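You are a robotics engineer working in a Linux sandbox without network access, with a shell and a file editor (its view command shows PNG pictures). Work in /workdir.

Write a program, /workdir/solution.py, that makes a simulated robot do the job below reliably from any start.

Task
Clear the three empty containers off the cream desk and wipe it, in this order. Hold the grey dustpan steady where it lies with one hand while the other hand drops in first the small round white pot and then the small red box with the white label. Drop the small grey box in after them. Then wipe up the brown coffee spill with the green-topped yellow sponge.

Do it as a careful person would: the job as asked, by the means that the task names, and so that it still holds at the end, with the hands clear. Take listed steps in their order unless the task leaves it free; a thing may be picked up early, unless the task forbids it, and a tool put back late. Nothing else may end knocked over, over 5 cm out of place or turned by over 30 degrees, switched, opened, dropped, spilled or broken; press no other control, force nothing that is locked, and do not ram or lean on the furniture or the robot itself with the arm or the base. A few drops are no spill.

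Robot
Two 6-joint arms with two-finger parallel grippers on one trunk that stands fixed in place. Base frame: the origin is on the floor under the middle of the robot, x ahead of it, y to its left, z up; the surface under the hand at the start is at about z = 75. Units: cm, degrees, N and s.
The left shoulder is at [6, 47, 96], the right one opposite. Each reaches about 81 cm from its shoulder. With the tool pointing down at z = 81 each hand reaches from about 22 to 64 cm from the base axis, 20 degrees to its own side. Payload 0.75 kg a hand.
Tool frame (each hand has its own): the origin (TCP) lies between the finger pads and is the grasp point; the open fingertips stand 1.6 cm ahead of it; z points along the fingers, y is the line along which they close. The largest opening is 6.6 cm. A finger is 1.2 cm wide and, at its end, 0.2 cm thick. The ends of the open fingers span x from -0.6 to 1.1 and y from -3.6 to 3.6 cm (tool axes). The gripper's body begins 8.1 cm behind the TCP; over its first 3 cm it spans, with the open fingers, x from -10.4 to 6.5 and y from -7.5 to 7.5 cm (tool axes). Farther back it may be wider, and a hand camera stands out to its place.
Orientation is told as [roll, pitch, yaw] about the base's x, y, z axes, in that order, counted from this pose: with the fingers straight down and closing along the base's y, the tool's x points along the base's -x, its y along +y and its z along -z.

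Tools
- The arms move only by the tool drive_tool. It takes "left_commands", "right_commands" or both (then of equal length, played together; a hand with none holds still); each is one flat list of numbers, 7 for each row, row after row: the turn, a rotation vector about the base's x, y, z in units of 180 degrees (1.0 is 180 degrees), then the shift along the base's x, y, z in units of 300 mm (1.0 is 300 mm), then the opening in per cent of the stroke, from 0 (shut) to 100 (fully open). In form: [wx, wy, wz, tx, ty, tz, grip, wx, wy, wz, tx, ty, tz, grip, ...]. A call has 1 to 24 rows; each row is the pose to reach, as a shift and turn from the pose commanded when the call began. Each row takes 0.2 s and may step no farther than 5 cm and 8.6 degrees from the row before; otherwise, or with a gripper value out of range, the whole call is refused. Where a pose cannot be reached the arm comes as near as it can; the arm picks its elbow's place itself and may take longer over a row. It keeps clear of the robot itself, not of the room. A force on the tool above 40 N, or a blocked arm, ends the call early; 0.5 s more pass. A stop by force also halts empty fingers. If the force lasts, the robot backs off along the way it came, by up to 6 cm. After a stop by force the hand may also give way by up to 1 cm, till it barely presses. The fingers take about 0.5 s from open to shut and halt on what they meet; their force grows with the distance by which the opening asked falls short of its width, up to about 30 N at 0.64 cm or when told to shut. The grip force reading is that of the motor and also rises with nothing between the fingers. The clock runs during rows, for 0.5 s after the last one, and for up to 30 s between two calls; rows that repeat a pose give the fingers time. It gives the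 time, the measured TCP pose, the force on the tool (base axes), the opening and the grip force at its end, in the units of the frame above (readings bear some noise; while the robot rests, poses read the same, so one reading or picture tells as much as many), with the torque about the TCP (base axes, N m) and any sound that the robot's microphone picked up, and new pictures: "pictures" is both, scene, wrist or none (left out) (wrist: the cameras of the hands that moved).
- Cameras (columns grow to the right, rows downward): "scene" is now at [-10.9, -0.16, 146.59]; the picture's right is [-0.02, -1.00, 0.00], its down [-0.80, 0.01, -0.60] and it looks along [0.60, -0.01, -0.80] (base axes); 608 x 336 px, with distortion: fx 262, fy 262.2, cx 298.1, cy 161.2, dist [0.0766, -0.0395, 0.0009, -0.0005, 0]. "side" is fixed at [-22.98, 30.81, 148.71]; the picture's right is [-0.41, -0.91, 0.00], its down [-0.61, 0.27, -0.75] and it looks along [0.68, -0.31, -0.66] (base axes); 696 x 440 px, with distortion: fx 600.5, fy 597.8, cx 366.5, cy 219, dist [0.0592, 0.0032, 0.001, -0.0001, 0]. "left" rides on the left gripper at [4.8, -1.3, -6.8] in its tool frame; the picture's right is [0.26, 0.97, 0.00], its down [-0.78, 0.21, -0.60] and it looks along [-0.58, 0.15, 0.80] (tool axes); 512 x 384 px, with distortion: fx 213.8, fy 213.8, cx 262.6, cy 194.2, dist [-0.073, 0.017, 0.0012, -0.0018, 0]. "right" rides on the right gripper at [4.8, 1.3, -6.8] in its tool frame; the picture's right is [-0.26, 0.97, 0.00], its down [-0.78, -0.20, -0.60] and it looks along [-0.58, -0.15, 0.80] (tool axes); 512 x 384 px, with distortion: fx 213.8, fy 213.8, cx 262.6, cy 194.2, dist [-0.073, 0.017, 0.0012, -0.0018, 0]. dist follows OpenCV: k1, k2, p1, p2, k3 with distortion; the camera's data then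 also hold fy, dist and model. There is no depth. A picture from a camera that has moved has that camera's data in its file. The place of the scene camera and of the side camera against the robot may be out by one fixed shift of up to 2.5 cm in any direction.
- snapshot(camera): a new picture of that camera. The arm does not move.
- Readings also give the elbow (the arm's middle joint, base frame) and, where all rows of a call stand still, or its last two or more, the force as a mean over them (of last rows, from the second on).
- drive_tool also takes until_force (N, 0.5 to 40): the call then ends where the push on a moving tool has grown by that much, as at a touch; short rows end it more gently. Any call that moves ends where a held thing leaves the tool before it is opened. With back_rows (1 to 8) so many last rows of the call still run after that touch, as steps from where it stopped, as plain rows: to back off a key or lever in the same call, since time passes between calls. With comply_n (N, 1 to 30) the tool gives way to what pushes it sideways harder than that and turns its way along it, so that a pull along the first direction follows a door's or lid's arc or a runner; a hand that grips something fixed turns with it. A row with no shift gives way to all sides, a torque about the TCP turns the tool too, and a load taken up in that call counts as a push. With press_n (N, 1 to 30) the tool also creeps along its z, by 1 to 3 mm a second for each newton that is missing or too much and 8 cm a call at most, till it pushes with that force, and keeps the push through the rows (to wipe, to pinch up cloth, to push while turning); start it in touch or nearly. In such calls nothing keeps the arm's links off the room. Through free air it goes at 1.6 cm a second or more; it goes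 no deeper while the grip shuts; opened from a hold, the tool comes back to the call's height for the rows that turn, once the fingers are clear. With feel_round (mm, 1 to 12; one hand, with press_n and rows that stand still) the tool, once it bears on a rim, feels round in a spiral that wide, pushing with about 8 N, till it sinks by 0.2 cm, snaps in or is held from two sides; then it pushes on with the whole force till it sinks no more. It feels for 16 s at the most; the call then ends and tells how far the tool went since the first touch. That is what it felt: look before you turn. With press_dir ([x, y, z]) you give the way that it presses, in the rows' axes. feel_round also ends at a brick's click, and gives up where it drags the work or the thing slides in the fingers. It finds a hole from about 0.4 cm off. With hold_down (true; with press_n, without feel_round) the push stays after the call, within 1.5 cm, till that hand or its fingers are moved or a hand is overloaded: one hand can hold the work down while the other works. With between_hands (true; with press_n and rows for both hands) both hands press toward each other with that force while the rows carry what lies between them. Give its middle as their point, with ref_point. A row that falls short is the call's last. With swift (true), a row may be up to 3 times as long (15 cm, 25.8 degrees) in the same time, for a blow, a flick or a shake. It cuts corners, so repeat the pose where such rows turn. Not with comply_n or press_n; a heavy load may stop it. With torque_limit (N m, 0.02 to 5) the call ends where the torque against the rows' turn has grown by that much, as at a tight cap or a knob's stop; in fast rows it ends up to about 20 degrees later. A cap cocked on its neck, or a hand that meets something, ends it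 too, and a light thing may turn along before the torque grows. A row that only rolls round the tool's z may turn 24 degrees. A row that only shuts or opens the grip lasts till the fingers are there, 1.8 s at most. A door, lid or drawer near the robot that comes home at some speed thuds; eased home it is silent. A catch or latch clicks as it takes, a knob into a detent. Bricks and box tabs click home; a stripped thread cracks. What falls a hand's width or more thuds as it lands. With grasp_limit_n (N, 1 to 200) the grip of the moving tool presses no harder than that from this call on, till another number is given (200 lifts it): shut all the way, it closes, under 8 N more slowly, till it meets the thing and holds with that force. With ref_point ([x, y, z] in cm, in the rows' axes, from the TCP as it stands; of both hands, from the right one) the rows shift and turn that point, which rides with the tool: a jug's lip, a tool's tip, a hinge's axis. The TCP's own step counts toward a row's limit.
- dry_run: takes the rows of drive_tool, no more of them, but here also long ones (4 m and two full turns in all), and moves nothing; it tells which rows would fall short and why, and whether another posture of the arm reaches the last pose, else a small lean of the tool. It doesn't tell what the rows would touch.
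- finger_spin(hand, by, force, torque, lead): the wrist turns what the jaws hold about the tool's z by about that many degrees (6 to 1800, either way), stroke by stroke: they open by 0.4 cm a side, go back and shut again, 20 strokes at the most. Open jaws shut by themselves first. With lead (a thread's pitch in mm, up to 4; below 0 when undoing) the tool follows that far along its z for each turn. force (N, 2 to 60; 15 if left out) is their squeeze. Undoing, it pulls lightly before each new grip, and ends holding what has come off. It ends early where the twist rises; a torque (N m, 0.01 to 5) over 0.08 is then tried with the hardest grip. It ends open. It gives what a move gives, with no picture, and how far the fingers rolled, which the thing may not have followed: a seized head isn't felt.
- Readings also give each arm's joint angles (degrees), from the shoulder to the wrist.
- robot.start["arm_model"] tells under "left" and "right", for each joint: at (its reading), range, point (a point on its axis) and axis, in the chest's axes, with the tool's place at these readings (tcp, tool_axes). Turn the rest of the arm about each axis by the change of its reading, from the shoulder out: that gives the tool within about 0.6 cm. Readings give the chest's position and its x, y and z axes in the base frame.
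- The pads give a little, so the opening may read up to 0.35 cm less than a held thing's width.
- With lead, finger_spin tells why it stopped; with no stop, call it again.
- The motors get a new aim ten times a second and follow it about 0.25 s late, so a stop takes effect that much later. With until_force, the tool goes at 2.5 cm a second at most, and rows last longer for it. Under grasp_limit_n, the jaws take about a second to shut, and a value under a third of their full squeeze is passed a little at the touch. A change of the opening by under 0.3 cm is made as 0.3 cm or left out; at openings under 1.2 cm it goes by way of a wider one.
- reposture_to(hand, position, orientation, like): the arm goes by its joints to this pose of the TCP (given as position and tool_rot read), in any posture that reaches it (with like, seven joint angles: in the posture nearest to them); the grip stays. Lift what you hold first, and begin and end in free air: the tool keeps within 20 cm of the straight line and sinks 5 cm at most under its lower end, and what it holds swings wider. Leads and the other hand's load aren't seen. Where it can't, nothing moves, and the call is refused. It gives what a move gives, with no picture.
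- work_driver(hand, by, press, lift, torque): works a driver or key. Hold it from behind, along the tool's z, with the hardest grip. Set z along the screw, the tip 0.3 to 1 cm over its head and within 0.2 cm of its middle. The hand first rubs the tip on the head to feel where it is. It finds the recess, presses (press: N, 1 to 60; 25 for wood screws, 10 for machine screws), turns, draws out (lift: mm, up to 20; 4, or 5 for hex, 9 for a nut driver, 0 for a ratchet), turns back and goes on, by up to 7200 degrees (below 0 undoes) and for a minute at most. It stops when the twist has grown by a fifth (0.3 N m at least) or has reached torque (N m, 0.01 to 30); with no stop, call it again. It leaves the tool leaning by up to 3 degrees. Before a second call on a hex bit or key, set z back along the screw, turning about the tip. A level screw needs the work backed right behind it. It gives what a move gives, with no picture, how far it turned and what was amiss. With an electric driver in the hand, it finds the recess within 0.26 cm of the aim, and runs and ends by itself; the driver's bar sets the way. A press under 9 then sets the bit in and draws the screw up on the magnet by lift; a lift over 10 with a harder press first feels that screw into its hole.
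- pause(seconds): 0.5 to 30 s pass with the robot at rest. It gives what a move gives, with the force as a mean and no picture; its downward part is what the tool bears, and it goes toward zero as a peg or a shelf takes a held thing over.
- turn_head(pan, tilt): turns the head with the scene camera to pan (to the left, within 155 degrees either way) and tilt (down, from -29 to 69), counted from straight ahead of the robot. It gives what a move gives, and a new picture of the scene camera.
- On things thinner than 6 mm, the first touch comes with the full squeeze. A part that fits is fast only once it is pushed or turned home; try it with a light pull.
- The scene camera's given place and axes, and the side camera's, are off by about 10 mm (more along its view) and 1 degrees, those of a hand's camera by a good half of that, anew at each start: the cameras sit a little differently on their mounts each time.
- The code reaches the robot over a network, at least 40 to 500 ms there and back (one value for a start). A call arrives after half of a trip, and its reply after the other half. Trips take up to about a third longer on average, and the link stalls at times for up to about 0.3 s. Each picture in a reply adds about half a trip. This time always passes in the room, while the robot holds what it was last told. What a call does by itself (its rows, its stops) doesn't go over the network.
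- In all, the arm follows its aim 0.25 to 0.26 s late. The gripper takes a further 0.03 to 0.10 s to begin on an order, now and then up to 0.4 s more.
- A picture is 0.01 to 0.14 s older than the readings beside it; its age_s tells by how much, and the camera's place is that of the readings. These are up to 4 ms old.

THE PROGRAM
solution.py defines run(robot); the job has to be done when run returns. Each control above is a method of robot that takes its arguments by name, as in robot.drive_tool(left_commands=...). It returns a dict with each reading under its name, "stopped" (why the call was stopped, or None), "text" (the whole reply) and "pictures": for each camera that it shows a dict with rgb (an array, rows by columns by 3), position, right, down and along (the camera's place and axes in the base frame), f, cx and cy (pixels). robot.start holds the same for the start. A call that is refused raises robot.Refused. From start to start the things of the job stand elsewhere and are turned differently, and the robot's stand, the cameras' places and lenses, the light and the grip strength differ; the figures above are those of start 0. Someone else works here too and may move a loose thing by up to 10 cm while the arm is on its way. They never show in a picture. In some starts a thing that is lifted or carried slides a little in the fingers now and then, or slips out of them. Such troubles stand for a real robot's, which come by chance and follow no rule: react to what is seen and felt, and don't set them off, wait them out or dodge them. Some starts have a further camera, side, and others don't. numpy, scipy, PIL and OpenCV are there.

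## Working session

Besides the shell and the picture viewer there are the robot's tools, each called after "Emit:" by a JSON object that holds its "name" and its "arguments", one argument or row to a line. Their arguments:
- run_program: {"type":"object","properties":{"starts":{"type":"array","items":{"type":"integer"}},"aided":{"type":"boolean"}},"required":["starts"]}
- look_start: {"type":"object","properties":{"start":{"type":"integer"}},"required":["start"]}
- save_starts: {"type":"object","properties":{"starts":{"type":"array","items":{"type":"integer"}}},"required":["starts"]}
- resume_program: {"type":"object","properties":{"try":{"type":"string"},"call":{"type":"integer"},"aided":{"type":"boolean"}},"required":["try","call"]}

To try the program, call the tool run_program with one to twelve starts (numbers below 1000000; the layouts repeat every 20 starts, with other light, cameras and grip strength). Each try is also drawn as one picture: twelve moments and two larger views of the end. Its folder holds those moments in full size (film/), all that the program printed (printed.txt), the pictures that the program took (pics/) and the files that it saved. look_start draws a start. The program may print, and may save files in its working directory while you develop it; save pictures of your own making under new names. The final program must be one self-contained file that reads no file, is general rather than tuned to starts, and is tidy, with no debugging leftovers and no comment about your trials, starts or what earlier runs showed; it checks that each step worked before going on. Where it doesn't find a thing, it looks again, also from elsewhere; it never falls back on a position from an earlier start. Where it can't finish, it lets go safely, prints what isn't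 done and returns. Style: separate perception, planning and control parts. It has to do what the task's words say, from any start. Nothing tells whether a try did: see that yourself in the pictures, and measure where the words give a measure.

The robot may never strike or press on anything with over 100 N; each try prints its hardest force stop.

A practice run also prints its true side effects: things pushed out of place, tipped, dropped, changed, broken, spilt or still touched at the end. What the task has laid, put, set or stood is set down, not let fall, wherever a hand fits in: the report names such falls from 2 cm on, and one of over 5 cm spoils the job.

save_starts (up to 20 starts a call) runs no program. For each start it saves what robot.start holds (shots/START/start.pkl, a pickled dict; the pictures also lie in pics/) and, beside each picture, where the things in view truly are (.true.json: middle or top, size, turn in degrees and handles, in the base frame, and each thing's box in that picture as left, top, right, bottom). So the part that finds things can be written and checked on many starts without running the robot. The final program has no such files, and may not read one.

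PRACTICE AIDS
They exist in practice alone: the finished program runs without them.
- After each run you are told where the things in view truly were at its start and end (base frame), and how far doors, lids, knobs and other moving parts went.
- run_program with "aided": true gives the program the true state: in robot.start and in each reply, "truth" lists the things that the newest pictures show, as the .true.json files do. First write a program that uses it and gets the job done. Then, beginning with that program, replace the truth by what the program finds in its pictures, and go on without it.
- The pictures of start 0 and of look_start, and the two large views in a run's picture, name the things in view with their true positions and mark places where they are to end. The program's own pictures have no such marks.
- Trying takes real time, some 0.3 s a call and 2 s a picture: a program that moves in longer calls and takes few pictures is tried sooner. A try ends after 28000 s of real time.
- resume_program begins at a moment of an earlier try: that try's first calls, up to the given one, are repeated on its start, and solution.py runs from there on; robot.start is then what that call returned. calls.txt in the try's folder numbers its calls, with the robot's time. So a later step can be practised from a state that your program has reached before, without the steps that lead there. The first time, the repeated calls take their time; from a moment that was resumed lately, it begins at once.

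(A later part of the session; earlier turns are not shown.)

```bash
cd /workdir && sed -n 255,308p src/1_percept.py && cat src/2_calib.py src/3_world.py
```

```text
# ---- Fitting outlines ------------------------------------------------------------------

@dataclass
class Outline:
    """Points along the part of an outline that lies within a picture."""
    points: np.ndarray                  # in the shape's frame
    pixels: np.ndarray
    normals: np.ndarray                 # in the picture, pointing outward
    middles: np.ndarray                 # of the part that each point belongs to
    share: float                        # of the whole outline


def rims(parts, eye, count):
    """Evenly spaced points round convex parts as seen from a point above: rows of point, direction, middle."""
    def flat(points):
        rays = points - eye
        return (rays[:, 1::-1] / np.minimum(rays[:, 2:], -0.5)).astype(np.float32)

    hulls = [part[cv2.convexHull(flat(part), returnPoints=False)[:, 0]] for part in parts]
    sides = [np.roll(hull, -1, axis=0) - hull for hull in hulls]
    step, rows = np.linalg.norm(np.vstack(sides), axis=1).sum() / count, []
    for hull, side in zip(hulls, sides):
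        ends = np.cumsum(np.linalg.norm(side, axis=1))
        along = np.arange(step / 2, ends[-1], step)
        index = np.searchsorted(ends, along)
        points = (hull + side)[index] - (ends[index] - along)[:, None] * unit(side[index])
        keep = np.ones(len(points), bool)
        for border in (flat(other) for other in hulls if other is not hull):
            outward = (np.roll(border, -1, axis=0) - border)[:, ::-1] * [1, -1]
            keep &= ((flat(points)[:, None] - border) * unit(outward)).sum(axis=2).max(axis=1) > 0.004
        rows.append(np.stack([points, unit(side[index]), 0 * points + hull.mean(axis=0)], axis=1)[keep])
    return np.vstack(rows)


def outline(view, parts, pose, count=90):
    """The outline of convex parts in a view, its points spread evenly over the picture."""
    points, directions, middles = np.moveaxis(rims(parts, pose.inward(view.camera.p), 4 * count), 1, 0)
    pixels = view.project(pose.outward(points))
    steps = view.project(pose.outward(points + 0.01 * directions)) - pixels
    framed = view.frames(pixels) & (view.camera.inward(pose.outward(points))[:, 2] > 2)
    run = np.cumsum(np.linalg.norm(steps, axis=1) * framed)
    chosen = np.unique(np.searchsorted(run, (np.arange(count) + 0.5) / count * run[-1]))
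    return Outline(points[chosen], pixels[chosen], unit(steps[chosen, ::-1] * [1, -1]), middles[chosen], framed.mean())


def label_outline(view, shape, pose):
    """The outline of a shape's label, with its normals pointing in; None if there is none to be made out."""
    if shape.label is None or view.scale_at(pose.p) < 6:
        return None
    label = outline(view, (shape.label,), pose, 36)
    return replace(label, normals=-label.normals)


def edge_offsets(image, pixels, normals, reach):

# ---- Where the cameras and the hands truly are -----------------------------------------

FINGERTIP = np.array([[0.76, 3.34, TIP_AHEAD], [-0.26, 3.32, TIP_AHEAD]])
FINGER_EDGES = np.array([[0.19, 0.48, -1.0], [-0.33, 0.08, -1.0]])


def finger_outlines(opening):
    """For each finger, four points of the tool frame: up one edge, across the tip, down the other."""
    tip = FINGERTIP + [0, (opening - FULL_OPENING) / 2, 0]
    chain = np.array([tip[0] + 1.5 * FINGER_EDGES[0], tip[0], tip[1], tip[1] + 1.5 * FINGER_EDGES[1]])
    return chain, chain * [1, -1, 1]


def hide_fingers(view, mount, opening):
    for chain in finger_outlines(opening):
        pixels = view.project(chain, mount)
        edges = np.array([unit(pixels[0] - pixels[1]), unit(pixels[3] - pixels[2])])
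        view.hide_pixels(np.vstack([pixels, pixels[[0, 3]] + 700 * edges]), 4)


def fit_mount(views):
    """A hand camera's place in the tool frame, from the open fingertips' outline in its pictures."""
    view = views[0]
    told = view.tool.inverse() @ view.told
    brightest = np.max([v.brightness for v in views], axis=0)
    points, normals = [], []
    for chain in finger_outlines(FULL_OPENING):
        pixels = view.project(chain, told)
        for k in range(3):
            across = unit((pixels[k + 1] - pixels[k])[::-1] * [1, -1])
            points.append(chain[k] + np.linspace(0.15, 0.85, 12)[:, None] * (chain[k + 1] - chain[k]))
            normals += [across * np.sign(across @ (pixels[k] - pixels.mean(axis=0)))] * 12
    points, normals = np.vstack(points), np.array(normals)
    sideways, forward = np.arange(-1.7, 1.71, 0.085), np.arange(-1.5, 1.51, 0.3)
    shifts = np.array(list(itertools.product(sideways, sideways, forward))) @ told.R.T
    pixels, logs = view.project(points - shifts[:, None], told), np.log(brightest + 0.03)
    contrast = (sample(logs, pixels + 3 * normals) - sample(logs, pixels - 3 * normals)).clip(-1, 1)
    shift = shifts[contrast.mean(axis=1).argmax()]
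    for reach in (4, 3, 2):
        pixels = view.project(points - shift, told)
        offsets, steepness = edge_offsets(-brightest, pixels, normals, reach)
        found = pixels + offsets[:, None] * normals
        weights = ramp(steepness / np.percentile(steepness, 70), 0.1, 0.6)
        shift = least_squares(lambda s: weights * ((view.project(points - s, told) - found) * normals).sum(1),
                              shift, loss="cauchy").x
    return told.shifted(shift)


class Calibration:
    """The errors of the told camera places and tool poses, found by making all views agree.

    A hand's error has a part that turns with the tool and a part that turns with the arm.
    """

    SCENE_DOUBT = np.r_[1.7, 1.7, 1.7, np.radians([1.0, 1.0, 1.0])]
    HAND_DOUBT = np.r_[0.3, 0.3, 0.4, np.radians([1.5, 1.5, 2.5]), 0.6, 0.6, 0.4, np.radians([2.0, 2.0, 1.0])]
    VIEW_DOUBT = np.r_[0.1, 0.1, 0.1, np.radians([0.3, 0.3, 0.3])]

    def __init__(self, shoulders):
        self.shoulders = shoulders
        self.doubts = {"scene": self.SCENE_DOUBT, "left": self.HAND_DOUBT, "right": self.HAND_DOUBT}
        self.errors = {source: 0 * doubt for source, doubt in self.doubts.items()}
        self.mounts = {}

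    def true_tool(self, side, read, error=None):
        error = self.errors[side] if error is None else error
        arm = turn("z", heading(read.p - self.shoulders[side]))
        return Pose(read.p + read.R @ error[:3] + arm @ error[6:9],
                    Rotation.from_rotvec(read.R @ error[3:6] + arm @ error[9:]).as_matrix() @ read.R)

    def as_read(self, side, tool):
        """What the motors read when the tool truly has this pose."""
        return self.true_tool(side, tool, -self.errors[side])

    def camera(self, view, error=None):
        error = self.errors[view.source] if error is None else error
        if view.source == "scene":
            return Pose(view.told.p + error[:3], view.told.R @ turn_by(error[3:]))
        mount = self.mounts.get(view.source, view.tool.inverse() @ view.told)
        return self.true_tool(view.source, view.tool, error) @ mount

    def adjust(self, sightings):
        """Fit all errors to the sightings, leaving out those that disagree; returns the things' poses."""
        sightings = list(sightings)
        while True:
            poses, misfits = self._solve(sightings)
            if max(misfits) < 0.35:
                return poses
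            del sightings[int(np.argmax(misfits))]

    def _solve(self, sightings):
        starts = {s.name: s.pose for s in reversed(sightings)}
        views = {id(s.view.told): s.view for s in sightings}
        doubts = {**self.doubts, **{key: self.VIEW_DOUBT for key in views},
                  **{name: np.array([20.0, 20.0, 1.0]) for name in starts}}
        ends = np.cumsum([len(d) for d in doubts.values()])

        def unpack(x):
            values = {key: part * doubts[key] for key, part in zip(doubts, np.split(x, ends))}
            cameras = {key: self.camera(view, values[view.source]) @ Pose.small(values[key])
                       for key, view in views.items()}
            poses = {name: Pose.flat(*start.p[:2] + values[name][:2], start.yaw + np.degrees(values[name][2]))
                     for name, start in starts.items()}
            return values, cameras, poses

        def gaps(sighting, cameras, poses):
            points, normals, found, _ = sighting.edges
            pose, period = poses[sighting.name], sighting.shape.period
            twist = wrap(pose.yaw - sighting.pose.yaw, period) if period else 0.0
            pose = Pose.flat(*pose.p[:2], sighting.pose.yaw + twist)
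            pixels = sighting.view.project(pose.outward(points), cameras[id(sighting.view.told)])
            return ((pixels - found) * normals).sum(axis=1)

        def residuals(x):
            _, cameras, poses = unpack(x)
            rows = [x]
            for s in sightings:
                blur = np.hypot(0.5, 0.06 * s.view.scale_at(s.pose.p))
                gap = gaps(s, cameras, poses) / blur
                rows.append(gap / (1 + (gap / 2) ** 2) ** 0.25 * np.sqrt(s.edges[3] * 12 / len(gap)))
            return np.concatenate(rows)

        values, cameras, poses = unpack(least_squares(residuals, np.zeros(ends[-1]), max_nfev=25, ftol=1e-4).x)
        self.errors = {source: values[source] for source in self.errors}
        misfits = [np.average(abs(gaps(s, cameras, poses)), weights=s.edges[3] + 1e-6)
                   / s.view.scale_at(s.pose.p) for s in sightings]
        return poses, misfits


# ---- What is where ---------------------------------------------------------------------

class World:
    """The things as last seen, the spill, and the desk's corner that places the furniture."""

    SEARCH_ORDER = (PAN, BOTTLE, RED_BOX, SPONGE, GREY_BOX, POT)

    def __init__(self):
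        self.things = {}
        self.unseen = set(self.SEARCH_ORDER)    # never found yet, or gone from the known place
        self.tumbled = set()                    # may rest on another side than at first
        self.cleared = set()                    # lying in the dustpan
        self.corner = None
        self.spill = None                       # its points as first seen
        self.stain = None                       # what is left of it

    def area(self, near=(-1.5, -48), far=(43, 1)):
        """A rectangle measured from the desk's corner; by default, the desk's free part."""
        return self.corner + near, self.corner + far

    def place(self, sighting):
        last = self.things.get(sighting.name, sighting)
        self.things[sighting.name] = replace(sighting, pose=sighting.turned_like(last.pose))
        self.unseen.discard(sighting.name)
        for name in self.cleared if sighting.name == PAN else ():
            self.things[name].pose = sighting.pose @ last.pose.inverse() @ self.things[name].pose

    def is_in_pan(self, thing):
        x, y, _ = self.things[PAN].pose.inward(thing.pose.p)
        return PAN_BACK < x < PAN_FLOOR_END - 1.5 and abs(y) < PAN_HALF_WIDTH

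    def masked(self, view, *spared):
        """The view with all known things hidden but these."""
        view = view.copy()
        for name, thing in self.things.items():
            if name not in spared and name not in self.unseen:
                thing.hide_in(view)
        return view

    def search(self, view, name, around=None, reach=0.0):
        """Look for a thing all over the desk, or within `reach` of a point."""
        doubt = 0.01 if view.source == "scene" else 0.4
        if around is not None:
            low, high = around[:2] - reach, around[:2] + reach
        elif name == PAN:
            low, high = self.area((-5, -70), (40, -15))
        else:
            low, high = self.area((4, 0), (28, 20)) if name == BOTTLE else self.area()
        hint = self.things[name].pose if around is not None else None
        if name == PAN:
            return find_pan(view, low, high, doubt, hint)
        if name == BOTTLE:
            return find_bottle(view, low, high)
        shapes = SHAPES[name] if name in self.tumbled else SHAPES[name][:1]
        return find_small(view, name, shapes, low, high, DESK_Z, doubt, hint)

    def search_pan(self, view, name):
        """Look for a container on the dustpan's floor, first where it came down."""
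        pan, view = self.things[PAN].pose, self.masked(view, name, PAN)
        for middle, reach in ((self.things[name].pose.p[:2], 4), (pan.outward([4.0, 0.0, 0.0])[:2], 15)):
            found = find_in_pan(view, name, pan, middle - reach, middle + reach)
            if found and self.is_in_pan(found):
                return found
        return None

    def lose(self, name, point):
        """Note that a thing has left the fingers over a point, to come to rest anyhow."""
        if name != PAN:
            self.things[name] = replace(self.things[name], pose=Pose.flat(*point[:2], 0.0))
            self.tumbled.add(name)
        self.unseen.add(name)

    def find_unseen(self, view):
        """Search a view for whatever is missing."""
        for name in sorted(self.unseen, key=self.SEARCH_ORDER.index):
            found = name in CONTAINERS and name in self.tumbled and self.search_pan(view, name)
            if found:
                self.cleared.add(name)
            masked = self.masked(view, name)
            if not found and name in self.things and name != BOTTLE:
                found = self.search(masked, name, self.things[name].pose.p, 13)
            found = found or self.search(masked, name)
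            if found:
                self.place(found)
        if self.spill is None:
            self.spill = self.stain = find_spill(self.masked(view), *self.area((1, -45), (43, -1)))

    def update(self, view):
        self.notice_moves(view)
        self.find_unseen(view)

    def update_spill(self, view):
        """Note what is left of the spill; false if the view doesn't show its place."""
        self.update(view)
        if self.spill is None:
            return False
        view = self.masked(view)
        if view.shows(view.project(self.spill)).mean() < 0.9:
            return False
        middle = self.spill.mean(axis=0)[:2]
        self.stain = find_spill(view, middle - 9, middle + 9, least_area=0.5)
        return True

    def close_up(self, view, name, expected):
        """A thing's pose, free in height, in a view from close by; None if it isn't where it is expected."""
        thing, view = self.things[name], self.masked(view, name)
        if name == PAN:
            found = best_of(sight(view, name, thing.shape, expected, reaches, 0.3)
                            for reaches in ((1.2, 0.8, 0.5, 0.3), (0.5, 0.3)))
        else:
            low, high = expected.p[:2] - 3, expected.p[:2] + 3
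            found = find_small(view, name, (thing.shape,), low, high, expected.p[2], 0.5, expected)
        if found is None:
            return None
        pose = found.turned_like(expected)
        moved = np.linalg.norm((pose.p - thing.pose.p)[:2]) > 2.5 or pose.angle_to(thing.pose) > 12
        return None if moved else pose

    def notice_moves(self, view, *names):
        """Follow up each thing, or each of these, whose known place shows empty in a view."""
        doubt = 0.01 if view.source == "scene" else 0.5
        for name in names or self.SEARCH_ORDER:
            if name in self.unseen or name in self.cleared or name == BOTTLE:
                continue
            thing = self.things[name]
            if view.camera.inward(thing.middle)[2] < 6:
                continue
            masked = self.masked(view, name, *(self.cleared if name == PAN else ()))
            again = sight(masked, name, thing.shape, thing.pose, (0.9, 0.6, 0.4, 0.2), doubt)
            if again.coverage < (0.35 if name == PAN and view.source == "scene" else 0.6):
                continue
            if again.score < 0.35 or np.linalg.norm((again.pose.p - thing.pose.p)[:2]) > 1.5:
                self.unseen.add(name)
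                found = self.search(masked, name, thing.pose.p, 13)
                if found:
                    self.place(found)

    def sightings_near_known_places(self, view, reach):
        """All things that a view shows close to where they are known to be, for calibration."""
        view, sightings = view.copy(), []
        for name in self.SEARCH_ORDER:
            if name in self.unseen or name == BOTTLE:
                continue
            thing = self.things[name]
            if not view.shows(view.project(thing.middle[None]), -40).any():
                continue
            low, high = thing.pose.p[:2] - reach, thing.pose.p[:2] + reach
            doubt = 0.01 if view.source == "scene" else 0.3 * reach
            found = (find_pan(view, low, high, doubt) if name == PAN
                     else find_small(view, name, (thing.shape,), low, high, DESK_Z, doubt))
            if found and (not thing.shape.period
                          or abs(wrap(found.pose.yaw - thing.pose.yaw, thing.shape.period)) < 25):
                found.hide_in(view)
                sightings.append(found)
        return sightings
```

```bash
cd /workdir && sed -n 1,290p src/4_plan.py
```

```text
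# ======================================================================================
# Planning
# ======================================================================================

SIDES = ("left", "right")
OTHER = dict(zip(SIDES, SIDES[::-1]))
LOOK_DISTANCES = (9.0, 4.5)             # how far short of a grip the hand stops to look
CARRY_LIFT, SPONGE_LIFT = 9.0, 4.0
TRAVEL_SAG = 2.0                        # how far the soft arm may hang below a route
FINGER_PLAY = 1.5                       # a thing's width plus this is the least useful opening
ARMS_APART = 2.0


class ArmModel:
    """Kinematics of one arm with the elbow up, and a cover of spheres for its links and gripper."""

    # (distance from the elbow, radius)
    FOREARM = np.array([(0, 5.3), (4, 4.6), (8, 3.6), (11, 2.9), (14, 2.9), (17, 2.9), (20, 3.2),
                        (23, 4.0), (26.5, 4.2), (30, 4.0)])
    # (x, y, z, radius) in the tool frame
    PALM = np.array([(x, y, -9.8, 2.1) for x in (-2.0, 2.0) for y in (-5.6, -2.8, 0, 2.8, 5.6)]
                    + [(0, 0, -13, 3.6), (0, 0, -16.5, 3.8), (-5, 0, -12.3, 2.4), (-8.6, 0, -11.3, 3.4)])
    # (x, y beyond the finger's inner face, z, radius)
    FINGER = np.array([(0.25, 0.1, 1.15, 0.5), (0.25, 0.25, 0.3, 0.7), (0.15, 0.45, -0.8, 0.95),
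                       (0.1, 0.75, -2.3, 1.3), (0, 1.1, -4.2, 1.7), (0, 1.2, -6.5, 1.9)])

    def __init__(self, side, start):
        model = start["arm_model"][side]
        points = np.array(model["point"]) + start["chest position"]
        self.side, self.shoulder = side, points[1]
        self.upper, self.fore = np.linalg.norm(points[3] - points[1]), np.linalg.norm(points[5] - points[3])
        self.hand = np.linalg.norm(np.array(model["tcp"]) - model["point"][5])
        rise, outward = points[3] - points[1], unit((points[5] - points[1])[:2])
        self.crook = np.degrees(np.arctan2(rise[:2] @ outward, rise[2])) - model["at"][1]
        self.lowest_rise = 90 - self.crook - model["range"][1][1]
        y = -1.3 if side == "left" else 1.3
        self.camera = np.array([(4.9, y, -7.2, 1.6), (4.3, y, -9.8, 2.2)])

    def _joints(self, tools):
        """Elbows, wrists, and the upper arm's rise in radians."""
        wrist = tools.p - self.hand * tools.R[..., 2]
        span = wrist - self.shoulder
        length = np.linalg.norm(span, axis=-1)
        cosine = (self.upper ** 2 + length ** 2 - self.fore ** 2) / (2 * self.upper * length)
        rise = np.arcsin(span[..., 2] / length) + np.arccos(cosine.clip(-1, 1))
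        upper = np.cos(rise)[..., None] * unit(span * [1, 1, 0]) + np.sin(rise)[..., None] * UP
        return self.shoulder + self.upper * upper, wrist, rise

    def slack(self, tools):
        """How far each pose is from the end of the arm's range: cm of reach, or eights of degrees."""
        elbow, wrist, rise = self._joints(tools)
        span, forearm = wrist - self.shoulder, unit(wrist - elbow)
        hinge = unit(np.cross(forearm, tools.R[..., 2]))

        def angle(a, b):
            return np.degrees(np.arccos((a * b).sum(axis=-1).clip(-1, 1)))

        pitch = angle(forearm, tools.R[..., 2])
        spare = [np.degrees(rise) - self.lowest_rise, pitch - 12, 124 - pitch,
                 100 - angle(hinge, unit(np.cross(UP, span))), 160 - angle(hinge, tools.R[..., 1])]
        return np.min([self.upper + self.fore - 0.3 - np.linalg.norm(span, axis=-1),
                       np.linalg.norm(span[..., :2], axis=-1) - 12, np.min(spare, axis=0) / 8], axis=0)

    def spheres(self, tools, opening):
        """Centres (poses, spheres, 3) and radii of the cover; the fingers' come last."""
        elbow, wrist, _ = self._joints(tools)
        upper, side = elbow - self.shoulder, unit(np.cross(UP, wrist - self.shoulder))
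        crook = np.radians(self.crook)
        bend = np.cos(crook) * (np.cos(crook) * upper - np.sin(crook) * np.cross(side, upper))
        spread = (np.asarray(opening)[..., None] / 2 * tools.R[..., 1])[..., None, :]
        rigid = np.vstack([self.PALM, self.camera])
        centres = [self.shoulder + np.linspace(0.2, 1, 7)[:, None] * bend[..., None, :],
                   elbow[..., None, :] + self.FOREARM[:, :1] / 30 * (wrist - elbow)[..., None, :],
                   tools.outward(rigid[:, :3]),
                   *(tools.outward(self.FINGER[:, :3] * [1, sign, 1]) + sign * spread for sign in (1, -1))]
        radii = np.r_[np.full(6, 3.0), 5.0, self.FOREARM[:, 1], rigid[:, 3], self.FINGER[:, 3], self.FINGER[:, 3]]
        return np.concatenate(centres, axis=-2), radii

    def coordinates(self, tools):
        """Poses as distance and bearing from the shoulder, height, yaw from that bearing, tilt, lean."""
        reach = tools.p - self.shoulder
        yaw, pitch, lean = Rotation.from_matrix(tools.R @ FINGERS_DOWN).as_euler("ZYX", True).T
        return columns(np.linalg.norm(reach[..., :2], axis=-1), heading(reach), tools.p[..., 2],
                       wrap(yaw - heading(reach)), -pitch, lean)

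    def poses(self, coordinates):
        distance, bearing, z, yaw, tilt, lean = np.asarray(coordinates, float).T
        place = rotated(turn("z", bearing), columns(distance, 0, z)) + self.shoulder * [1, 1, 0]
        return Pose(place, tool_axes(bearing + yaw, tilt, lean))

    def strain(self, tools):
        """A cost for postures far from the one in which the hand works best."""
        _, _, _, yaw, tilt, lean = self.coordinates(tools).T
        return (yaw / 70) ** 2 + 2 * (yaw / 100) ** 6 + ((tilt - 8) / 28) ** 2 + (lean / 30) ** 2


def sphere_gaps(centres, radii, other_centres, other_radii):
    """For each of many covers of spheres, the gap to one other cover."""
    apart = (cdist(centres.reshape(-1, 3), other_centres) - other_radii).min(axis=1)
    return (apart.reshape(centres.shape[:-1]) - radii).min(axis=-1)


def crowding(gaps, comfortable=2.0):
    """A cost that grows as a gap closes, and is infinite once it has."""
    return np.where(gaps > 0, 3.0 * (1 - gaps / comfortable).clip(0) ** 2, np.inf)


@dataclass(frozen=True)
class Solid:
    """A box to keep `margin` away from; `rounding` widens it into an upright cylinder."""
    pose: Pose
    half: np.ndarray
    margin: float
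    rounding: float = 0.0

    @staticmethod
    def spanning(frame, xs, ys, zs, margin, rounding=0.0):
        spans = np.array([xs, ys, zs], float)
        middle = Pose(frame.outward(spans.mean(axis=1)), frame.R)
        return Solid(middle, np.ptp(spans, axis=1) / 2, margin, rounding)

    def distance(self, points):
        x, y, z = np.moveaxis(abs(self.pose.inward(points)) - self.half, -1, 0)
        level = np.hypot(x.clip(0), y.clip(0)) + np.maximum(x, y).clip(max=0) - self.rounding
        return np.hypot(level.clip(0), z.clip(0)) + np.maximum(level, z).clip(max=0) - self.margin

    def gaps(self, centres, radii):
        """For each of many covers of spheres, the gap to this solid; those far off aren't looked into."""
        middles, spread = centres.mean(axis=0), np.linalg.norm(np.ptp(centres, axis=0), axis=-1)
        near = self.distance(middles) - radii - spread < 6
        return (self.distance(centres[:, near]) - radii[near]).min(axis=1, initial=6.0)


# Fixed furniture as x, y and z spans, measured from the desk's near left corner.
FURNITURE = {
    "instruments": ((9, 70), (17, 70), (0, 33)),
    "tray on the instruments": ((22, 70), (17, 70), (33, 40)),
    "keyboard": ((45.5, 58), (-41, -3), (0, 1.8)),
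    "shelf post": ((42.5, 45), (-46, -43.5), (0, 55)),
    "mouse": ((41, 52), (-57, -50), (0, 4)),
    "computer": ((25.3, 66), (-79, -62.4), (0, 35.3)),
    "shelf": ((39.5, 70), (-61, 15), (38.5, 65)),
}
ROBOT_TABLE = Solid.spanning(Pose.flat(0, 0, 0), (-40, 17.5), (-70, 70), (-20, 8.3), 0.0)


def solids_of(name, shape, frame):
    length, width, height = shape.size
    if name == BOTTLE:
        return [Solid.spanning(frame, (0, 0), (0, 0), zs, 1.0, radius)
                for zs, radius in (((0, 12), 3.75), ((12, 18), 2.8), ((18, 24), 4.2))]
    if name == PAN:
        slope = np.degrees(np.arctan2(PAN_WALL_HEIGHT, PAN_LIP - PAN_WALL_KINK))
        taper = frame @ Pose(np.array([PAN_WALL_KINK, 0, PAN_WALL_HEIGHT]), turn("y", slope))
        walls = [Solid.spanning(frame, (PAN_BACK, PAN_BACK + 1.3), (-PAN_HALF_WIDTH, PAN_HALF_WIDTH),
                                (0, PAN_WALL_HEIGHT), 0.4)]
        for sign in (1, -1):
            ys = (sign * (PAN_HALF_WIDTH - 0.3), sign * PAN_HALF_WIDTH)
            walls += [Solid.spanning(frame, (PAN_BACK, PAN_WALL_KINK), ys, (0, PAN_WALL_HEIGHT), 0.4),
                      Solid.spanning(taper, (0, 16.8), ys, (-5, 0), 0.4)]
        return walls + [Solid.spanning(frame, (-PAN_LIP, PAN_BACK), (-1.1, 1.1), (3.1, 6.3), 0.3)]
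    if not shape.period:
        return [Solid.spanning(frame, (0, 0), (0, 0), (0, height), 0.3, width / 2)]
    return [Solid.spanning(frame, (-length / 2, length / 2), (-width / 2, width / 2), (0, height), 0.3)]


def underside(shape):
    """Points round the rim of a shape's bottom."""
    length, width, _ = shape.size
    if not shape.period:
        return rings((width / 2, 0))[::2]
    xs, ys = (np.linspace(-side / 2, side / 2, int(side / 1.8) + 2) for side in (length, width))
    return np.array([(x, y, 0) for x in xs for y in ys if x in xs[[0, -1]] or y in ys[[0, -1]]])


class Space:
    """The free space round one arm."""

    def __init__(self, arm, calibration, solids, other_arm=None):
        self.arm, self.calibration, self.solids, self.other_arm = arm, calibration, solids, other_arm

    def slack(self, tools):
        return self.arm.slack(self.calibration.as_read(self.arm.side, tools))

    def cover(self, tools, opening, load=None):
        """The spheres of the arm and of the points (tool frame) that it carries."""
        centres, radii = self.arm.spheres(tools, opening)
        if load is None:
            return centres, radii
        return np.concatenate([centres, tools.outward(load)], axis=1), np.r_[radii, np.full(load.shape[-2], 0.2)]

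    def gaps(self, tools, opening, load=None):
        """For each pose, the room (cm) that is left: in reach, over the desk, to each obstacle."""
        read = self.calibration.as_read(self.arm.side, tools)
        as_read, own = self.arm.spheres(read, FULL_OPENING)
        centres, radii = self.cover(tools, opening, load)
        hand, palm = slice(12, len(own)), slice(12, len(own) - 2 * len(self.arm.FINGER))
        gaps = [self.arm.slack(read), (centres[:, palm, 2] - radii[palm]).min(axis=1) - DESK_Z - 0.7,
                2 * np.minimum(*(ROBOT_TABLE.gaps(c[:, hand], own[hand]) for c in (centres, as_read)))]
        gaps += [solid.gaps(centres, radii) for solid in self.solids]
        if self.other_arm is not None:
            gaps.append(sphere_gaps(centres, radii, *self.other_arm) - ARMS_APART)
        return np.stack(gaps, axis=1)

    def costs(self, paths, opening, load=None):
        """For a stack of paths: how cramped and awkward each is; infinite where it can't be taken."""
        costs = np.full(len(paths), np.inf)
        reached = self.slack(paths[:, -1]) > 0
        if reached.any():
            paths, opening = paths[reached], np.broadcast_to(opening, len(reached))[reached]
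            load = load[reached] if np.ndim(load) == 3 else load
            gaps = np.min([self.gaps(paths[:, k], opening, load) for k in range(paths.p.shape[1])], axis=0)
            costs[reached] = crowding(gaps).sum(axis=1) + self.arm.strain(paths[:, -1])
        return costs

    def route(self, start, goal, opening, load=None):
        """Closely spaced poses from start to goal that keep clear even if the arm sags; or None."""
        ends = np.array([self.arm.coordinates(start), self.arm.coordinates(goal)])
        per_step = np.array([2.5, 2.5, 2.5, 5.0, 5.0, 5.0])
        lifts = [np.outer(ends[:, 2].max() + extra - ends[:, 2], [0, 0, 1, 0, 0, 0]) for extra in (0, 3, 6, 10)]
        swerves = np.random.default_rng(0).uniform([-18, -14, 0, 0, -15, 0], [3, 14, 22, 0, 15, 0], (240, 2, 6))
        for detour in [0.0, *lifts, *(swerves * np.linspace(0.2, 1, len(swerves))[:, None, None])]:
            corners = [ends[0], *(ends + detour), ends[1]]
            legs = [np.linspace(a, b, int(np.ceil(abs((b - a) / per_step).max())) + 1)[1:]
                    for a, b in zip(corners, corners[1:])]
            tools = self.arm.poses(np.vstack([ends[0], *legs]))
            gaps = np.minimum(*(self.gaps(tools.shifted(-sag * UP), opening, load) for sag in (0, TRAVEL_SAG)))
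            wanted = np.r_[0.0, 0.0, np.full(gaps.shape[1] - 2, 1.0)]
            for end in (0, -1):
                away = np.linalg.norm(tools.p - tools.p[end], axis=1)[:, None]
                wanted = np.minimum(wanted, gaps[end] - 0.3 + 0.15 * away)
            if (gaps >= wanted).all():
                return tools
        return None


# ---- Ways to grip ----------------------------------------------------------------------

@dataclass(frozen=True)
class Grasp:
    """A way to grip a thing, or a stack of ways."""
    path: Pose                          # tool poses in the thing's frame: two to look from, then to the grip
    held: Pose                          # the thing in the tool frame, once the fingers have squared it up
    width: np.ndarray                   # the opening then
    opening: np.ndarray                 # the opening on the way in
    cost: np.ndarray
    way_out: Pose                       # tool poses in the thing's frame from the grip on, before the hand rises

    @staticmethod
    def entering(poses, squared, width, opening, cost, way_out=()):
        back = unit(UP - poses[0].R[..., 2])
        path = Pose.stack([poses[0].shifted(distance * back) for distance in LOOK_DISTANCES] + poses)
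        return Grasp(path, squared.inverse(), *columns(width, opening, cost).T, Pose.stack([squared, *way_out]))

    def __getitem__(self, index):
        return Grasp(*(part[index] for part in vars(self).values()))

    def __len__(self):
        return len(self.cost)


def now_and_then(rng, count, chance, low, high):
    """Random numbers, most of them zero."""
    return rng.uniform(low, high, count) * (rng.random(count) < chance)


def container_grasps(shape, rng, count=1500):
    """Grips across a container's sides, with the fingertips just clear of the desk."""
    length, width, height = shape.size
    tilt = rng.uniform(-12, 52, count)
    skew, lean, along, across = (now_and_then(rng, count, chance * bool(shape.period), -most, most)
                                 for chance, most in ((0.4, 16), (0.2, 20), (0.4, 1.0), (0.15, 1.0)))
    quarter = rng.integers(4, size=count) if length < 5.3 else 2 * rng.integers(2, size=count)
    yaw = 90.0 * quarter if shape.period else rng.uniform(0, 360, count)
    side, extent = np.where(quarter % 2, length, width), np.where(quarter % 2, width, length)
    along, across = along * (extent / 2 - 1.3).clip(0), across * (FULL_OPENING - 1.2 - side) / 2
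    narrow = (rng.random(count) < 0.3) & (side < 4.2) & (across == 0)

    def tool(yaw_turned, leaning, sideways, opening):
        R = turn("z", yaw_turned) @ turn("x", leaning) @ tool_axes(0, tilt)
        p = rotated(turn("z", yaw), columns(along, sideways, 0)) - R @ [0.25, 0, TIP_AHEAD - min(1.4, 0.45 * height)]
        lowest = (R[:, 2] @ (FINGERTIP * [1, 0, 1]).T).min(axis=1) - abs(R[:, 2, 1]) * opening / 2
        p[:, 2] = max(0.35, height - 3.4) - lowest
        return Pose(p, R)

    opening = np.where(narrow | (abs(lean) > 8) & (across == 0), side + FINGER_PLAY, FULL_OPENING).clip(max=FULL_OPENING)
    cost = (abs(skew) / 7 + abs(lean) / 5 + 0.7 * abs(along) + 2 * abs(across) + (side - 4.2).clip(0)
            + 1.2 * (opening < FULL_OPENING))
```

```bash
cd /workdir && sed -n 290,530p src/4_plan.py
```

```text
            + 1.2 * (opening < FULL_OPENING))
    return Grasp.entering([tool(yaw + skew, lean, across, opening)], tool(yaw, 0 * lean, 0, 0), side, opening, cost)


def handle_grasps():
    x, yaw, tilt, lean = np.array(list(itertools.product(
        (-8.5, -11.5, -14.5), (0, 180), (-25, -12, 0, 15, 30, 45), (-40, -25, -12, 0, 12, 25, 40)))).T
    R = turn("z", yaw) @ turn("x", lean) @ tool_axes(0, tilt)
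    tools = Pose(columns(x, 0, handle_height(x)) - R @ [0.2, 0, 0], R)
    return Grasp.entering([tools], tools, 2.2, FULL_OPENING, ((x + 11) / 5) ** 2 + (lean / 25) ** 2)


def sponge_grasps(shape):
    """The sponge is all but as wide as the open hand. So one finger goes down beside it first,
    the hand leaning, and nudges it along while the hand rights itself and the other finger comes down.
    To leave it, the hand leans again and draws out one finger after the other."""
    _, width, height = shape.size
    yaw, first_in, last_out, tilt = np.array(list(itertools.product((0, 180), (1, -1), (1, -1), (0, 6, 12, 20, 32)))).T

    def tool(side, out, z, lean):
        R = turn("z", yaw) @ turn("x", -side * lean) @ tool_axes(0, tilt)
        tip = rotated(turn("z", yaw), columns(np.tan(np.radians(tilt)), side * (width / 2 + out), z))
        return Pose(tip - rotated(R, columns(0.25, side * FULL_OPENING / 2, TIP_AHEAD)), R)

    bite = height - 0.9
    way_in = [tool(first_in, *step) for step in (
        (0.7, bite, 15), (0.1, bite, 15), (-0.4, bite, 15), (-0.6, bite, 12), (-0.8, bite, 9), (-1.0, bite, 6),
        (-1.15, bite - 0.1, 3), (-1.25, bite - 0.3, 0), (-1.25, 1.2, 0))]
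    way_out = [tool(last_out, *step) for step in (
        (0.0, 1.4, 6), (-0.2, 1.6, 12), (-0.4, 1.8, 17), (-0.5, 2.0, 22), (0.3, 2.2, 22), (1.0, 2.4, 22))]
    squared = tool(first_in, (FULL_OPENING - width) / 2, 1.2, 0)
    return Grasp.entering(way_in, squared, width, FULL_OPENING, tilt / 20, way_out)


@dataclass(frozen=True)
class Transfer:
    """A way to get a container into the dustpan, or a stack of ways."""
    grasp: Grasp
    spot: Pose                          # the container as it is let go, in the dustpan's frame
    cost: np.ndarray

    def __getitem__(self, index):
        return Transfer(self.grasp[index], self.spot[index], self.cost[index])

    def __len__(self):
        return len(self.cost)

    def release(self, pan):
        return pan @ self.spot @ self.grasp.held.inverse()


@dataclass(frozen=True)
class Plan:
    """Which hand moves the next container and how; and how the other hand holds the dustpan."""
    picker: str
    transfer: Transfer
    hold: Grasp = None                  # None: the other hand stays as it is
    hold_late: bool = False             # there's room for the hold only once the container is lifted
    cost: float = 0.0


class Planner:
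    """Chooses where to look from, how to grip, and where to let go."""

    def __init__(self, arms, calibration, world):
        self.arms, self.calibration, self.world = arms, calibration, world
        self.rng = np.random.default_rng(0)

    def space(self, side, other_tool=None, without=()):
        """The room for an arm, the other arm's tool being at a pose, with some things left out."""
        world, solids = self.world, []
        if world.corner is not None:
            solids += [Solid.spanning(Pose.flat(*world.corner, 0), *spans, 1.5) for spans in FURNITURE.values()]
        for name, thing in world.things.items():
            if name not in without:
                solids += solids_of(name, thing.shape, thing.pose)
            elif name == PAN:
                solids += solids_of(name, thing.shape, thing.pose)[:-1]
        other = None if other_tool is None else self.arms[OTHER[side]].spheres(other_tool, 4.0)
        return Space(self.arms[side], self.calibration, solids, other)

    def parking(self, side):
        """High up and drawn in, out of the head camera's way."""
        return self.arms[side].poses((19, -50, 113, 0, 0, 0) if side == "left" else (22, 32, 112, 0, 0, 0))

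    @staticmethod
    def viewpoint(space, point, distance, twist=0.0):
        """A tool pose whose camera has a point in clear view, about `distance` ahead of the TCP."""
        yaw, tilt, angle, farther = np.array(list(itertools.product(
            range(-60, 61, 15), (-12, 0, 15, 30, 45), (12, 20, 32), (0, 3, 6)))).T
        R = tool_axes(heading(point - space.arm.shoulder) + yaw, tilt)
        rays = rotated(turn("y", -angle), columns(0, 0, distance + farther + 7))
        tools = Pose(point - rotated(R, space.arm.camera[0, :3] + rays), R)
        costs = space.costs(Pose.stack([tools.shifted(-(TRAVEL_SAG + 2) * UP), tools]), FULL_OPENING)
        costs += ((yaw - twist) / 20) ** 2 + ((angle - 12) / 12) ** 2 + farther / 3
        return tools[costs.argmin()] if np.isfinite(costs.min()) else None

    @staticmethod
    def rated(space, thing, grasps, lift=CARRY_LIFT):
        """The possible ones among some grasps, with their full cost, the best first."""
        paths, ways_out = thing.pose @ grasps.path, thing.pose @ grasps.way_out
        stops = [ways_out[:, k] for k in range(1, ways_out.p.shape[1])] + [paths[:, -1].shifted(lift * UP)]
        stops += [paths[:, k] for k in range(paths.p.shape[1])]
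        costs = grasps.cost + space.costs(Pose.stack(stops), grasps.opening)
        return replace(grasps, cost=costs)[np.argsort(costs)[:np.isfinite(costs).sum()]]

    def transfers(self, side, other_tool, name, count=3000):
        """Good ways to get a container into the dustpan, each to another spot; the best first."""
        thing, pan, rng = self.world.things[name], self.world.things[PAN].pose, self.rng
        space = self.space(side, other_tool, (name,))
        grasps = self.rated(space, thing, container_grasps(thing.shape, rng))
        if not len(grasps):
            return None
        many, rim, height = 12 * count, underside(thing.shape), thing.shape.size[2]
        chances = np.exp((grasps.cost[0] - grasps.cost) / 2)
        grasps = grasps[rng.choice(len(grasps), many, p=chances / chances.sum())]
        spots = rng.uniform((-2, -10.5, 0), (9.5, 10.5, 0), (many, 3))
        aim = heading(pan.outward(spots) - space.arm.shoulder) - pan.yaw + rng.normal(0, 28, many)
        extra_tilt = now_and_then(rng, many, 0.5, -8, 32 if height < 2.5 else 8)
        R = turn("ZYZ", columns(aim, -extra_tilt, -heading(-grasps.held.R[:, 0])))
        spots[:, 2] = 0.5 + now_and_then(rng, many, 0.5, 0, 3) - (R[:, 2] @ rim.T).min(axis=1)
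        fall = spots[:, 2] + height / 2 * (R[:, 2, 2] - 1)
        costs = (grasps.cost + (1.0 if height < 2.5 else 2.0) * fall + 3 * (fall > 1.7)
                 + (spots[:, 0] - 6).clip(0) ** 2 / 5)
        ways = Transfer(grasps, Pose(spots + PAN_FLOOR * UP, R), costs)
        ways = ways[np.flatnonzero((space.slack(ways.release(pan)) > 0) & (fall < 3.8))[:count]]
        if not len(ways):
            return None
        tools = ways.release(pan)
        costs = ways.cost + space.costs(Pose.stack([tools.shifted(lift * UP) for lift in (CARRY_LIFT, 3, 0)]),
                                        ways.grasp.width + FINGER_PLAY, ways.grasp.held.outward(rim))
        order = np.argsort(costs)[:np.isfinite(costs).sum()]
        cells = np.c_[ways.spot.p[order, :2] / 1.5, ways.spot.p[order, 2] / 2, ways.spot.yaw[order] / 60].round()
        order = order[np.sort(np.unique(cells, axis=0, return_index=True)[1])[:90]]
        return replace(ways, cost=costs)[order] if len(order) else None

    def _release_cover(self, side, name, ways, lift=0.0):
        tools = ways.release(self.world.things[PAN].pose).shifted(lift * UP)
        load = ways.grasp.held.outward(underside(self.world.things[name].shape))
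        return self.space(side).cover(tools, ways.grasp.width + FINGER_PLAY, load)

    def _clashes(self, side, name, ways, later_name, later_ways):
        """For each spot of one container, the cost that it adds to each way of a later one."""
        cover = self._release_cover(side, later_name, later_ways)
        spots = self.world.things[PAN].pose @ ways.spot
        shape = self.world.things[name].shape
        return np.array([crowding(solids_of(name, shape, Pose.flat(*p[:2], yaw, DESK_Z + PAN_FLOOR))[0].gaps(*cover))
                         for p, yaw in zip(spots.p, spots.yaw)])

    def _ways_with_room_for_last(self, picker, names):
        """Ways for the first containers, with the cost for each choice of their spots, all following."""
        ways = [self.transfers(picker, None, name) for name in names]
        if any(way is None for way in ways):
            return None, None
        axes = [tuple(k for k in range(len(names)) if k != own) for own in range(len(names))]
        table = sum(np.expand_dims(way.cost, axis) for way, axis in zip(ways, axes))
        if len(names) == 2:
            table = table + self._clashes(picker, names[0], ways[0], names[1], ways[1])
        if GREY_BOX in self.world.unseen:
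            return ways, table
        own, other = (self.transfers(side, None, GREY_BOX) for side in (picker, OTHER[picker]))
        last = np.full(table.shape, 40.0 if other is None else other.cost[0] + 2)
        if own is not None:
            clashes = sum(np.expand_dims(self._clashes(picker, name, way, GREY_BOX, own), axis)
                          for name, way, axis in zip(names, ways, axes))
            last = np.minimum(last, (own.cost + clashes).min(axis=-1))
        return ways, table + last

    def with_pan_held(self, names, holding=None):
        """The plan for the first of these containers, chosen so that the others can follow.

        `holding` is the side and tool pose of a hand that holds the dustpan already.
        """
        pan, plans = self.world.things[PAN], []
        for holder in SIDES if holding is None else holding[:1]:
            picker = OTHER[holder]
            holds = self.rated(self.space(holder, None, (PAN,)), pan, handle_grasps())[:80]
            ways, table = self._ways_with_room_for_last(picker, names) if len(holds) else (None, None)
            if ways is None:
                continue
            releasing = [[self._release_cover(picker, name, way, lift) for lift in (0, CARRY_LIFT)]
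                         for name, way in zip(names, ways)]
            picking = [[self.arms[picker].spheres(self.world.things[name].pose @ way.grasp.path[:, k], FULL_OPENING)
                        for k in (0, -1)] for name, way in zip(names, ways)]
            for hold in holds if holding is None else [None]:
                tool = holding[1] if hold is None else pan.pose @ hold.path[-1]
                cover = self.arms[holder].spheres(tool, 3.0)
                for late in (False, True) if holding is None else (False,):
                    total = table + (0.0 if hold is None else hold.cost + 25 * late)
                    for k in range(len(names)):
                        covers = releasing[k] + ([] if late else picking[k])
                        gaps = np.min([sphere_gaps(*c, *cover) for c in covers], axis=0) - ARMS_APART
                        total = total + crowding(gaps, 4.0).reshape(-1, *[1] * (len(names) - 1 - k))
                    best = np.unravel_index(total.argmin(), total.shape)
                    if np.isfinite(total[best]):
                        plans.append(Plan(picker, ways[0][best[0]], hold, late, total[best]))
        return min(plans, key=lambda plan: plan.cost, default=None)

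    def with_either_hand(self, name):
        ways = {side: self.transfers(side, self.parking(OTHER[side]), name) for side in SIDES}
        plans = [Plan(side, way[0], cost=way.cost[0]) for side, way in ways.items() if way is not None]
        return min(plans, key=lambda plan: plan.cost, default=None)

    def sponge_plan(self):
        """The hand and grasp for wiping. An arm sags as it draws in, so the wrist had best swing outward."""
        sponge, plans = self.world.things[SPONGE], []
        grasps = sponge_grasps(sponge.shape)
        ends = (grasps.path[:, 2], grasps.path[:, -1], grasps.way_out[:, -1])
        wrists = np.array([(sponge.pose @ end).outward([[0, 0, -20.0]])[:, 0] for end in ends])
        for side in SIDES:
            space = self.space(side, self.parking(OTHER[side]), (SPONGE,))
            reaches = np.linalg.norm((wrists - space.arm.shoulder)[..., :2], axis=-1)
            drawing_in = [1.2, 0.4] @ (0.5 - np.diff(reaches, axis=0)).clip(0)
            for grasp in self.rated(space, sponge, replace(grasps, cost=grasps.cost + drawing_in), SPONGE_LIFT)[:10]:
                lanes = self.lanes(space, grasp.held, self.world.spill, DESK_Z)
                if lanes:
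                    plans.append((grasp.cost - sum(map(len, lanes)) / 3, side, grasp))
        return min(plans, key=lambda plan: plan[0])[1:] if plans else None

    def lanes(self, space, held, stain, level):
        """Lanes across a stain, from near to far: each a stack of tool poses on an arc about the shoulder."""
        offsets = stain - space.arm.shoulder
        distances, bearings = np.linalg.norm(offsets[:, :2], axis=1), heading(offsets)
        middle, spread = (distances.max() + distances.min()) / 2, max(np.ptp(distances) / 2 - 2.0, 1.0)
        per_cm = np.degrees(1 / middle)
        span = np.arange(bearings.min() - 4.5 * per_cm, bearings.max() + 4.5 * per_cm, per_cm)
        load, lanes = held.outward(underside(self.world.things[SPONGE].shape)), []
        for distance in middle + spread * np.array([-1.0, 0.0, 1.0]):
            places = space.arm.poses(columns(distance, span, level, 0, 0, 0)).p
            arc = Pose(places, turn("z", span - heading(-held.R[0]))) @ held.inverse()
            clear = np.isfinite(space.costs(Pose.stack([arc.shifted(SPONGE_LIFT * UP), arc]), 4.0, load))
            runs = [list(run) for free, run in itertools.groupby(range(len(arc)), clear.__getitem__) if free]
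            if max(map(len, runs), default=0) >= 6:
                lanes.append(arc[max(runs, key=len)])
        return lanes
```

```bash
cd /workdir && cat src/5_control.py && cat dev/x1.py
```

```text
# ======================================================================================
# Control
# ======================================================================================

class Setback(Exception):
    """A step went wrong; it may be tried again."""


class Link:
    """The robot's latest readings, and the pose and opening that each hand was last told."""

    ROWS_PER_CALL, ROW_CM, ROW_DEGREES = 24, 4.0, 7.0

    def __init__(self, robot):
        self.robot, self.readings = robot, dict(robot.start)
        self.told = {side: self.read(side) for side in SIDES}
        self.told_opening = dict.fromkeys(SIDES, FULL_OPENING)

    def read(self, side):
        return Pose(np.array(self.readings[f"{side}_position"]),
                    turn("xyz", self.readings[f"{side}_tool_rot"]) @ FINGERS_DOWN)

    def picture(self, camera):
        return self.robot.snapshot(camera=camera)["pictures"][camera]

    def head_picture(self, pan, tilt):
        return self.robot.turn_head(pan=pan, tilt=tilt)["pictures"]["scene"]

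    def drive(self, side, poses, **options):
        """Command these poses in turn, with more rows between those that lie far apart."""
        rows = [self.told[side]]
        for pose in poses:
            last = rows[-1]
            length = max(np.linalg.norm(pose.p - last.p) / self.ROW_CM, last.angle_to(pose) / self.ROW_DEGREES)
            rows += [last.towards(pose, share) for share in np.linspace(0, 1, int(length) + 2)[1:]]
        for first in range(1, len(rows), self.ROWS_PER_CALL):
            self._call(side, rows[first:first + self.ROWS_PER_CALL], options)

    def _call(self, side, rows, options):
        origin, grip = self.told[side], 100 * min(self.told_opening[side] / FULL_OPENING, 1.0)
        commands = [float(number) for row in rows
                    for number in (*turn_between(origin.R, row.R) / np.pi, *(row.p - origin.p) / 30, grip)]
        try:
            reply = self.robot.drive_tool(**{f"{side}_commands": commands}, pictures="none", **options)
        except self.robot.Refused as refusal:
            raise Setback(f"a move was refused: {refusal}") from refusal
        self.readings.update(reply)
        self.told[side] = rows[-1]
        if reply["stopped"] or "out of reach" in reply["text"]:
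            for reset in SIDES if reply["stopped"] else (side,):
                self.told[reset] = self.read(reset).shifted(0.4 * UP)
        if reply["stopped"]:
            raise Setback(reply["stopped"])


@dataclass
class Load:
    """A thing in the fingers: how it is held, and where it was taken from."""
    name: str
    grasp: Grasp
    origin: Pose


class Hand:
    """Steers one soft arm by its readings, in true poses.

    Friction leaves the arm above its command on the way down and well below it on the way up,
    so places close to the desk are reached from above and in steps.
    """

    GRIP_FORCE, SPONGE_SQUEEZE = 12.0, 3.6
    TRAVEL_RAISE, RISE_LAG, BLOCKED_LAG = 1.2, 2.3, 2.2

    def __init__(self, side, link, calibration):
        self.side, self.link, self.calibration = side, link, calibration
        self.load = None

    @property
    def tool(self):
        return self.calibration.true_tool(self.side, self.link.read(self.side))

    @property
    def opening(self):
        return self.link.readings[f"{self.side}_opening"]

    @property
    def lag(self):
        """How far the hand stands above its command."""
        return self.link.read(self.side).p[2] - self.link.told[self.side].p[2]

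    def travel(self, route):
        aims = self.calibration.as_read(self.side, route).shifted(self.TRAVEL_RAISE * UP)
        self.link.drive(self.side, [*aims[1:], aims[-1]])

    def raise_command(self, height):
        told = self.link.told[self.side]
        self.link.drive(self.side, [told.shifted(z * UP) for z in np.linspace(0, height, int(height / 2) + 2)[1:]])

    def rise(self, height):
        self.raise_command(max(self.lag + self.RISE_LAG, 0.0) + height)

    def follow(self, start, goals):
        """Move the command in the same way as the goals lie from a start."""
        told, start = self.link.told[self.side], self.calibration.as_read(self.side, start)
        goals = [self.calibration.as_read(self.side, goal) for goal in goals]
        self.link.drive(self.side, [Pose(told.p + goal.p - start.p, goal.R @ start.R.T @ told.R) for goal in goals])

    def step(self, goal):
        """Move the command by what the hand is short of a goal; false if something holds the hand up."""
        self.follow(self.tool, [goal])
        return self.lag < self.BLOCKED_LAG

    def descend(self, start, goal, early_touch=0.0):
        """Come down along the line from start to goal; a touch up to `early_touch` above it will do."""
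        length = left = np.linalg.norm(goal.p - start.p)
        free, tries = True, 3
        while free and tries:
            left = max(left - max(1.2, 0.4 * left), 0.0)
            free = self.step(goal.towards(start, left / length))
            miss = self.tool.p - goal.p
            if left == 0:
                tries = 0 if miss[2] < 0.2 and np.linalg.norm(miss[:2]) < 0.5 else tries - 1
        if not free:
            self.raise_command(1.0)
        if self.tool.p[2] - goal.p[2] > 0.7 + early_touch:
            raise Setback(f"the {self.side} hand met something on its way down")

    def set_opening(self, opening):
        """Move the fingers; a soft thing that yields in them stops a call, so it is made again."""
        self.link.told_opening[self.side] = opening
        for last_try in (False, True):
            try:
                return self.link.drive(self.side, [self.link.told[self.side]] * 3, grasp_limit_n=self.GRIP_FORCE)
            except Setback:
                if last_try:
                    raise

    def grip(self, load):
        self.set_opening(self.SPONGE_SQUEEZE if load.name == SPONGE else 0.0)
        self.load = load
        self.check_grip()

    def let_go(self):
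        width, self.load = self.load.grasp.width, None
        self.set_opening(min(width + FINGER_PLAY, FULL_OPENING))

    @property
    def holds(self):
        """Whether the fingers still feel their load."""
        if self.load.name == SPONGE:
            return self.link.readings[f"{self.side}_grip_force"] > 2.5
        return abs(self.opening - self.load.grasp.width) < 0.8

    def check_grip(self):
        if self.load is not None and not self.holds:
            raise Setback(f"the {self.load.name} is not held")

def corner_grasps(shape, deep=2.5, tipz=0.7):
    length, width, height = shape.size
    corner, flip, tilt = np.array(list(itertools.product(range(4), (0, 180), (0, 8, 16, 25)))).T
    signs = np.array([(1, 1), (-1, 1), (-1, -1), (1, -1)])[corner]
    inward = 45.0 + 90 * corner + 180
    R = tool_axes(inward + flip, tilt)
    tip = np.c_[signs * [4.8, 3.3], np.full(len(corner), tipz)] + rotated(turn("z", inward), columns(deep, 0, 0))
    tools = Pose(tip - R @ [0.25, 0, TIP_AHEAD], R)
    return Grasp.entering([tools], tools, 5.5, FULL_OPENING, tilt / 20 + flip / 90)

def shot(j, title, cam='left'):
    r = j.link.robot.snapshot(camera=cam); h = j.hands['left']
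    t = [t for t in r.get('truth', []) if t['name'] == 'sponge']
    print(title, 'op', h.opening, j.link.readings['left_grip_force'], 'rel', t and (h.tool.inward(t[0]['centre']).round(1), t[0]['centre'], [c[2] for c in t[0]['corners']], t[0]['top_z']))

def experiment(j):
    side = 'left'; hand = j.hands[side]; sp = j.world.things[SPONGE]
    oc = j.link._call
    def call(side, rows, options):
        try: oc(side, rows, options)
        except Setback as e:
            print(e)
            if 'left the tool' not in str(e): raise
            j.link.drive(side, [rows[-1]])
    j.link._call = call
    space = j.planner.space(side, j.hands['right'].tool, (SPONGE,))
    gs = j.planner.rated(space, sp, corner_grasps(sp.shape), SPONGE_LIFT); g = gs[0]
    Hand.SPONGE_SQUEEZE = 1.7
    hand.check_grip = lambda: shot(j, 'check')
    j.take(side, SPONGE, g); home = hand.load.origin
    hand.rise(SPONGE_LIFT)
    j.scrub(side, j.world.stain)
    j.put_back(side, home, SPONGE_LIFT + 1); shot(j, 'left it')
    hand.check_grip = lambda: None
    j.park(side); print('stain', j.look_for_stain())
```

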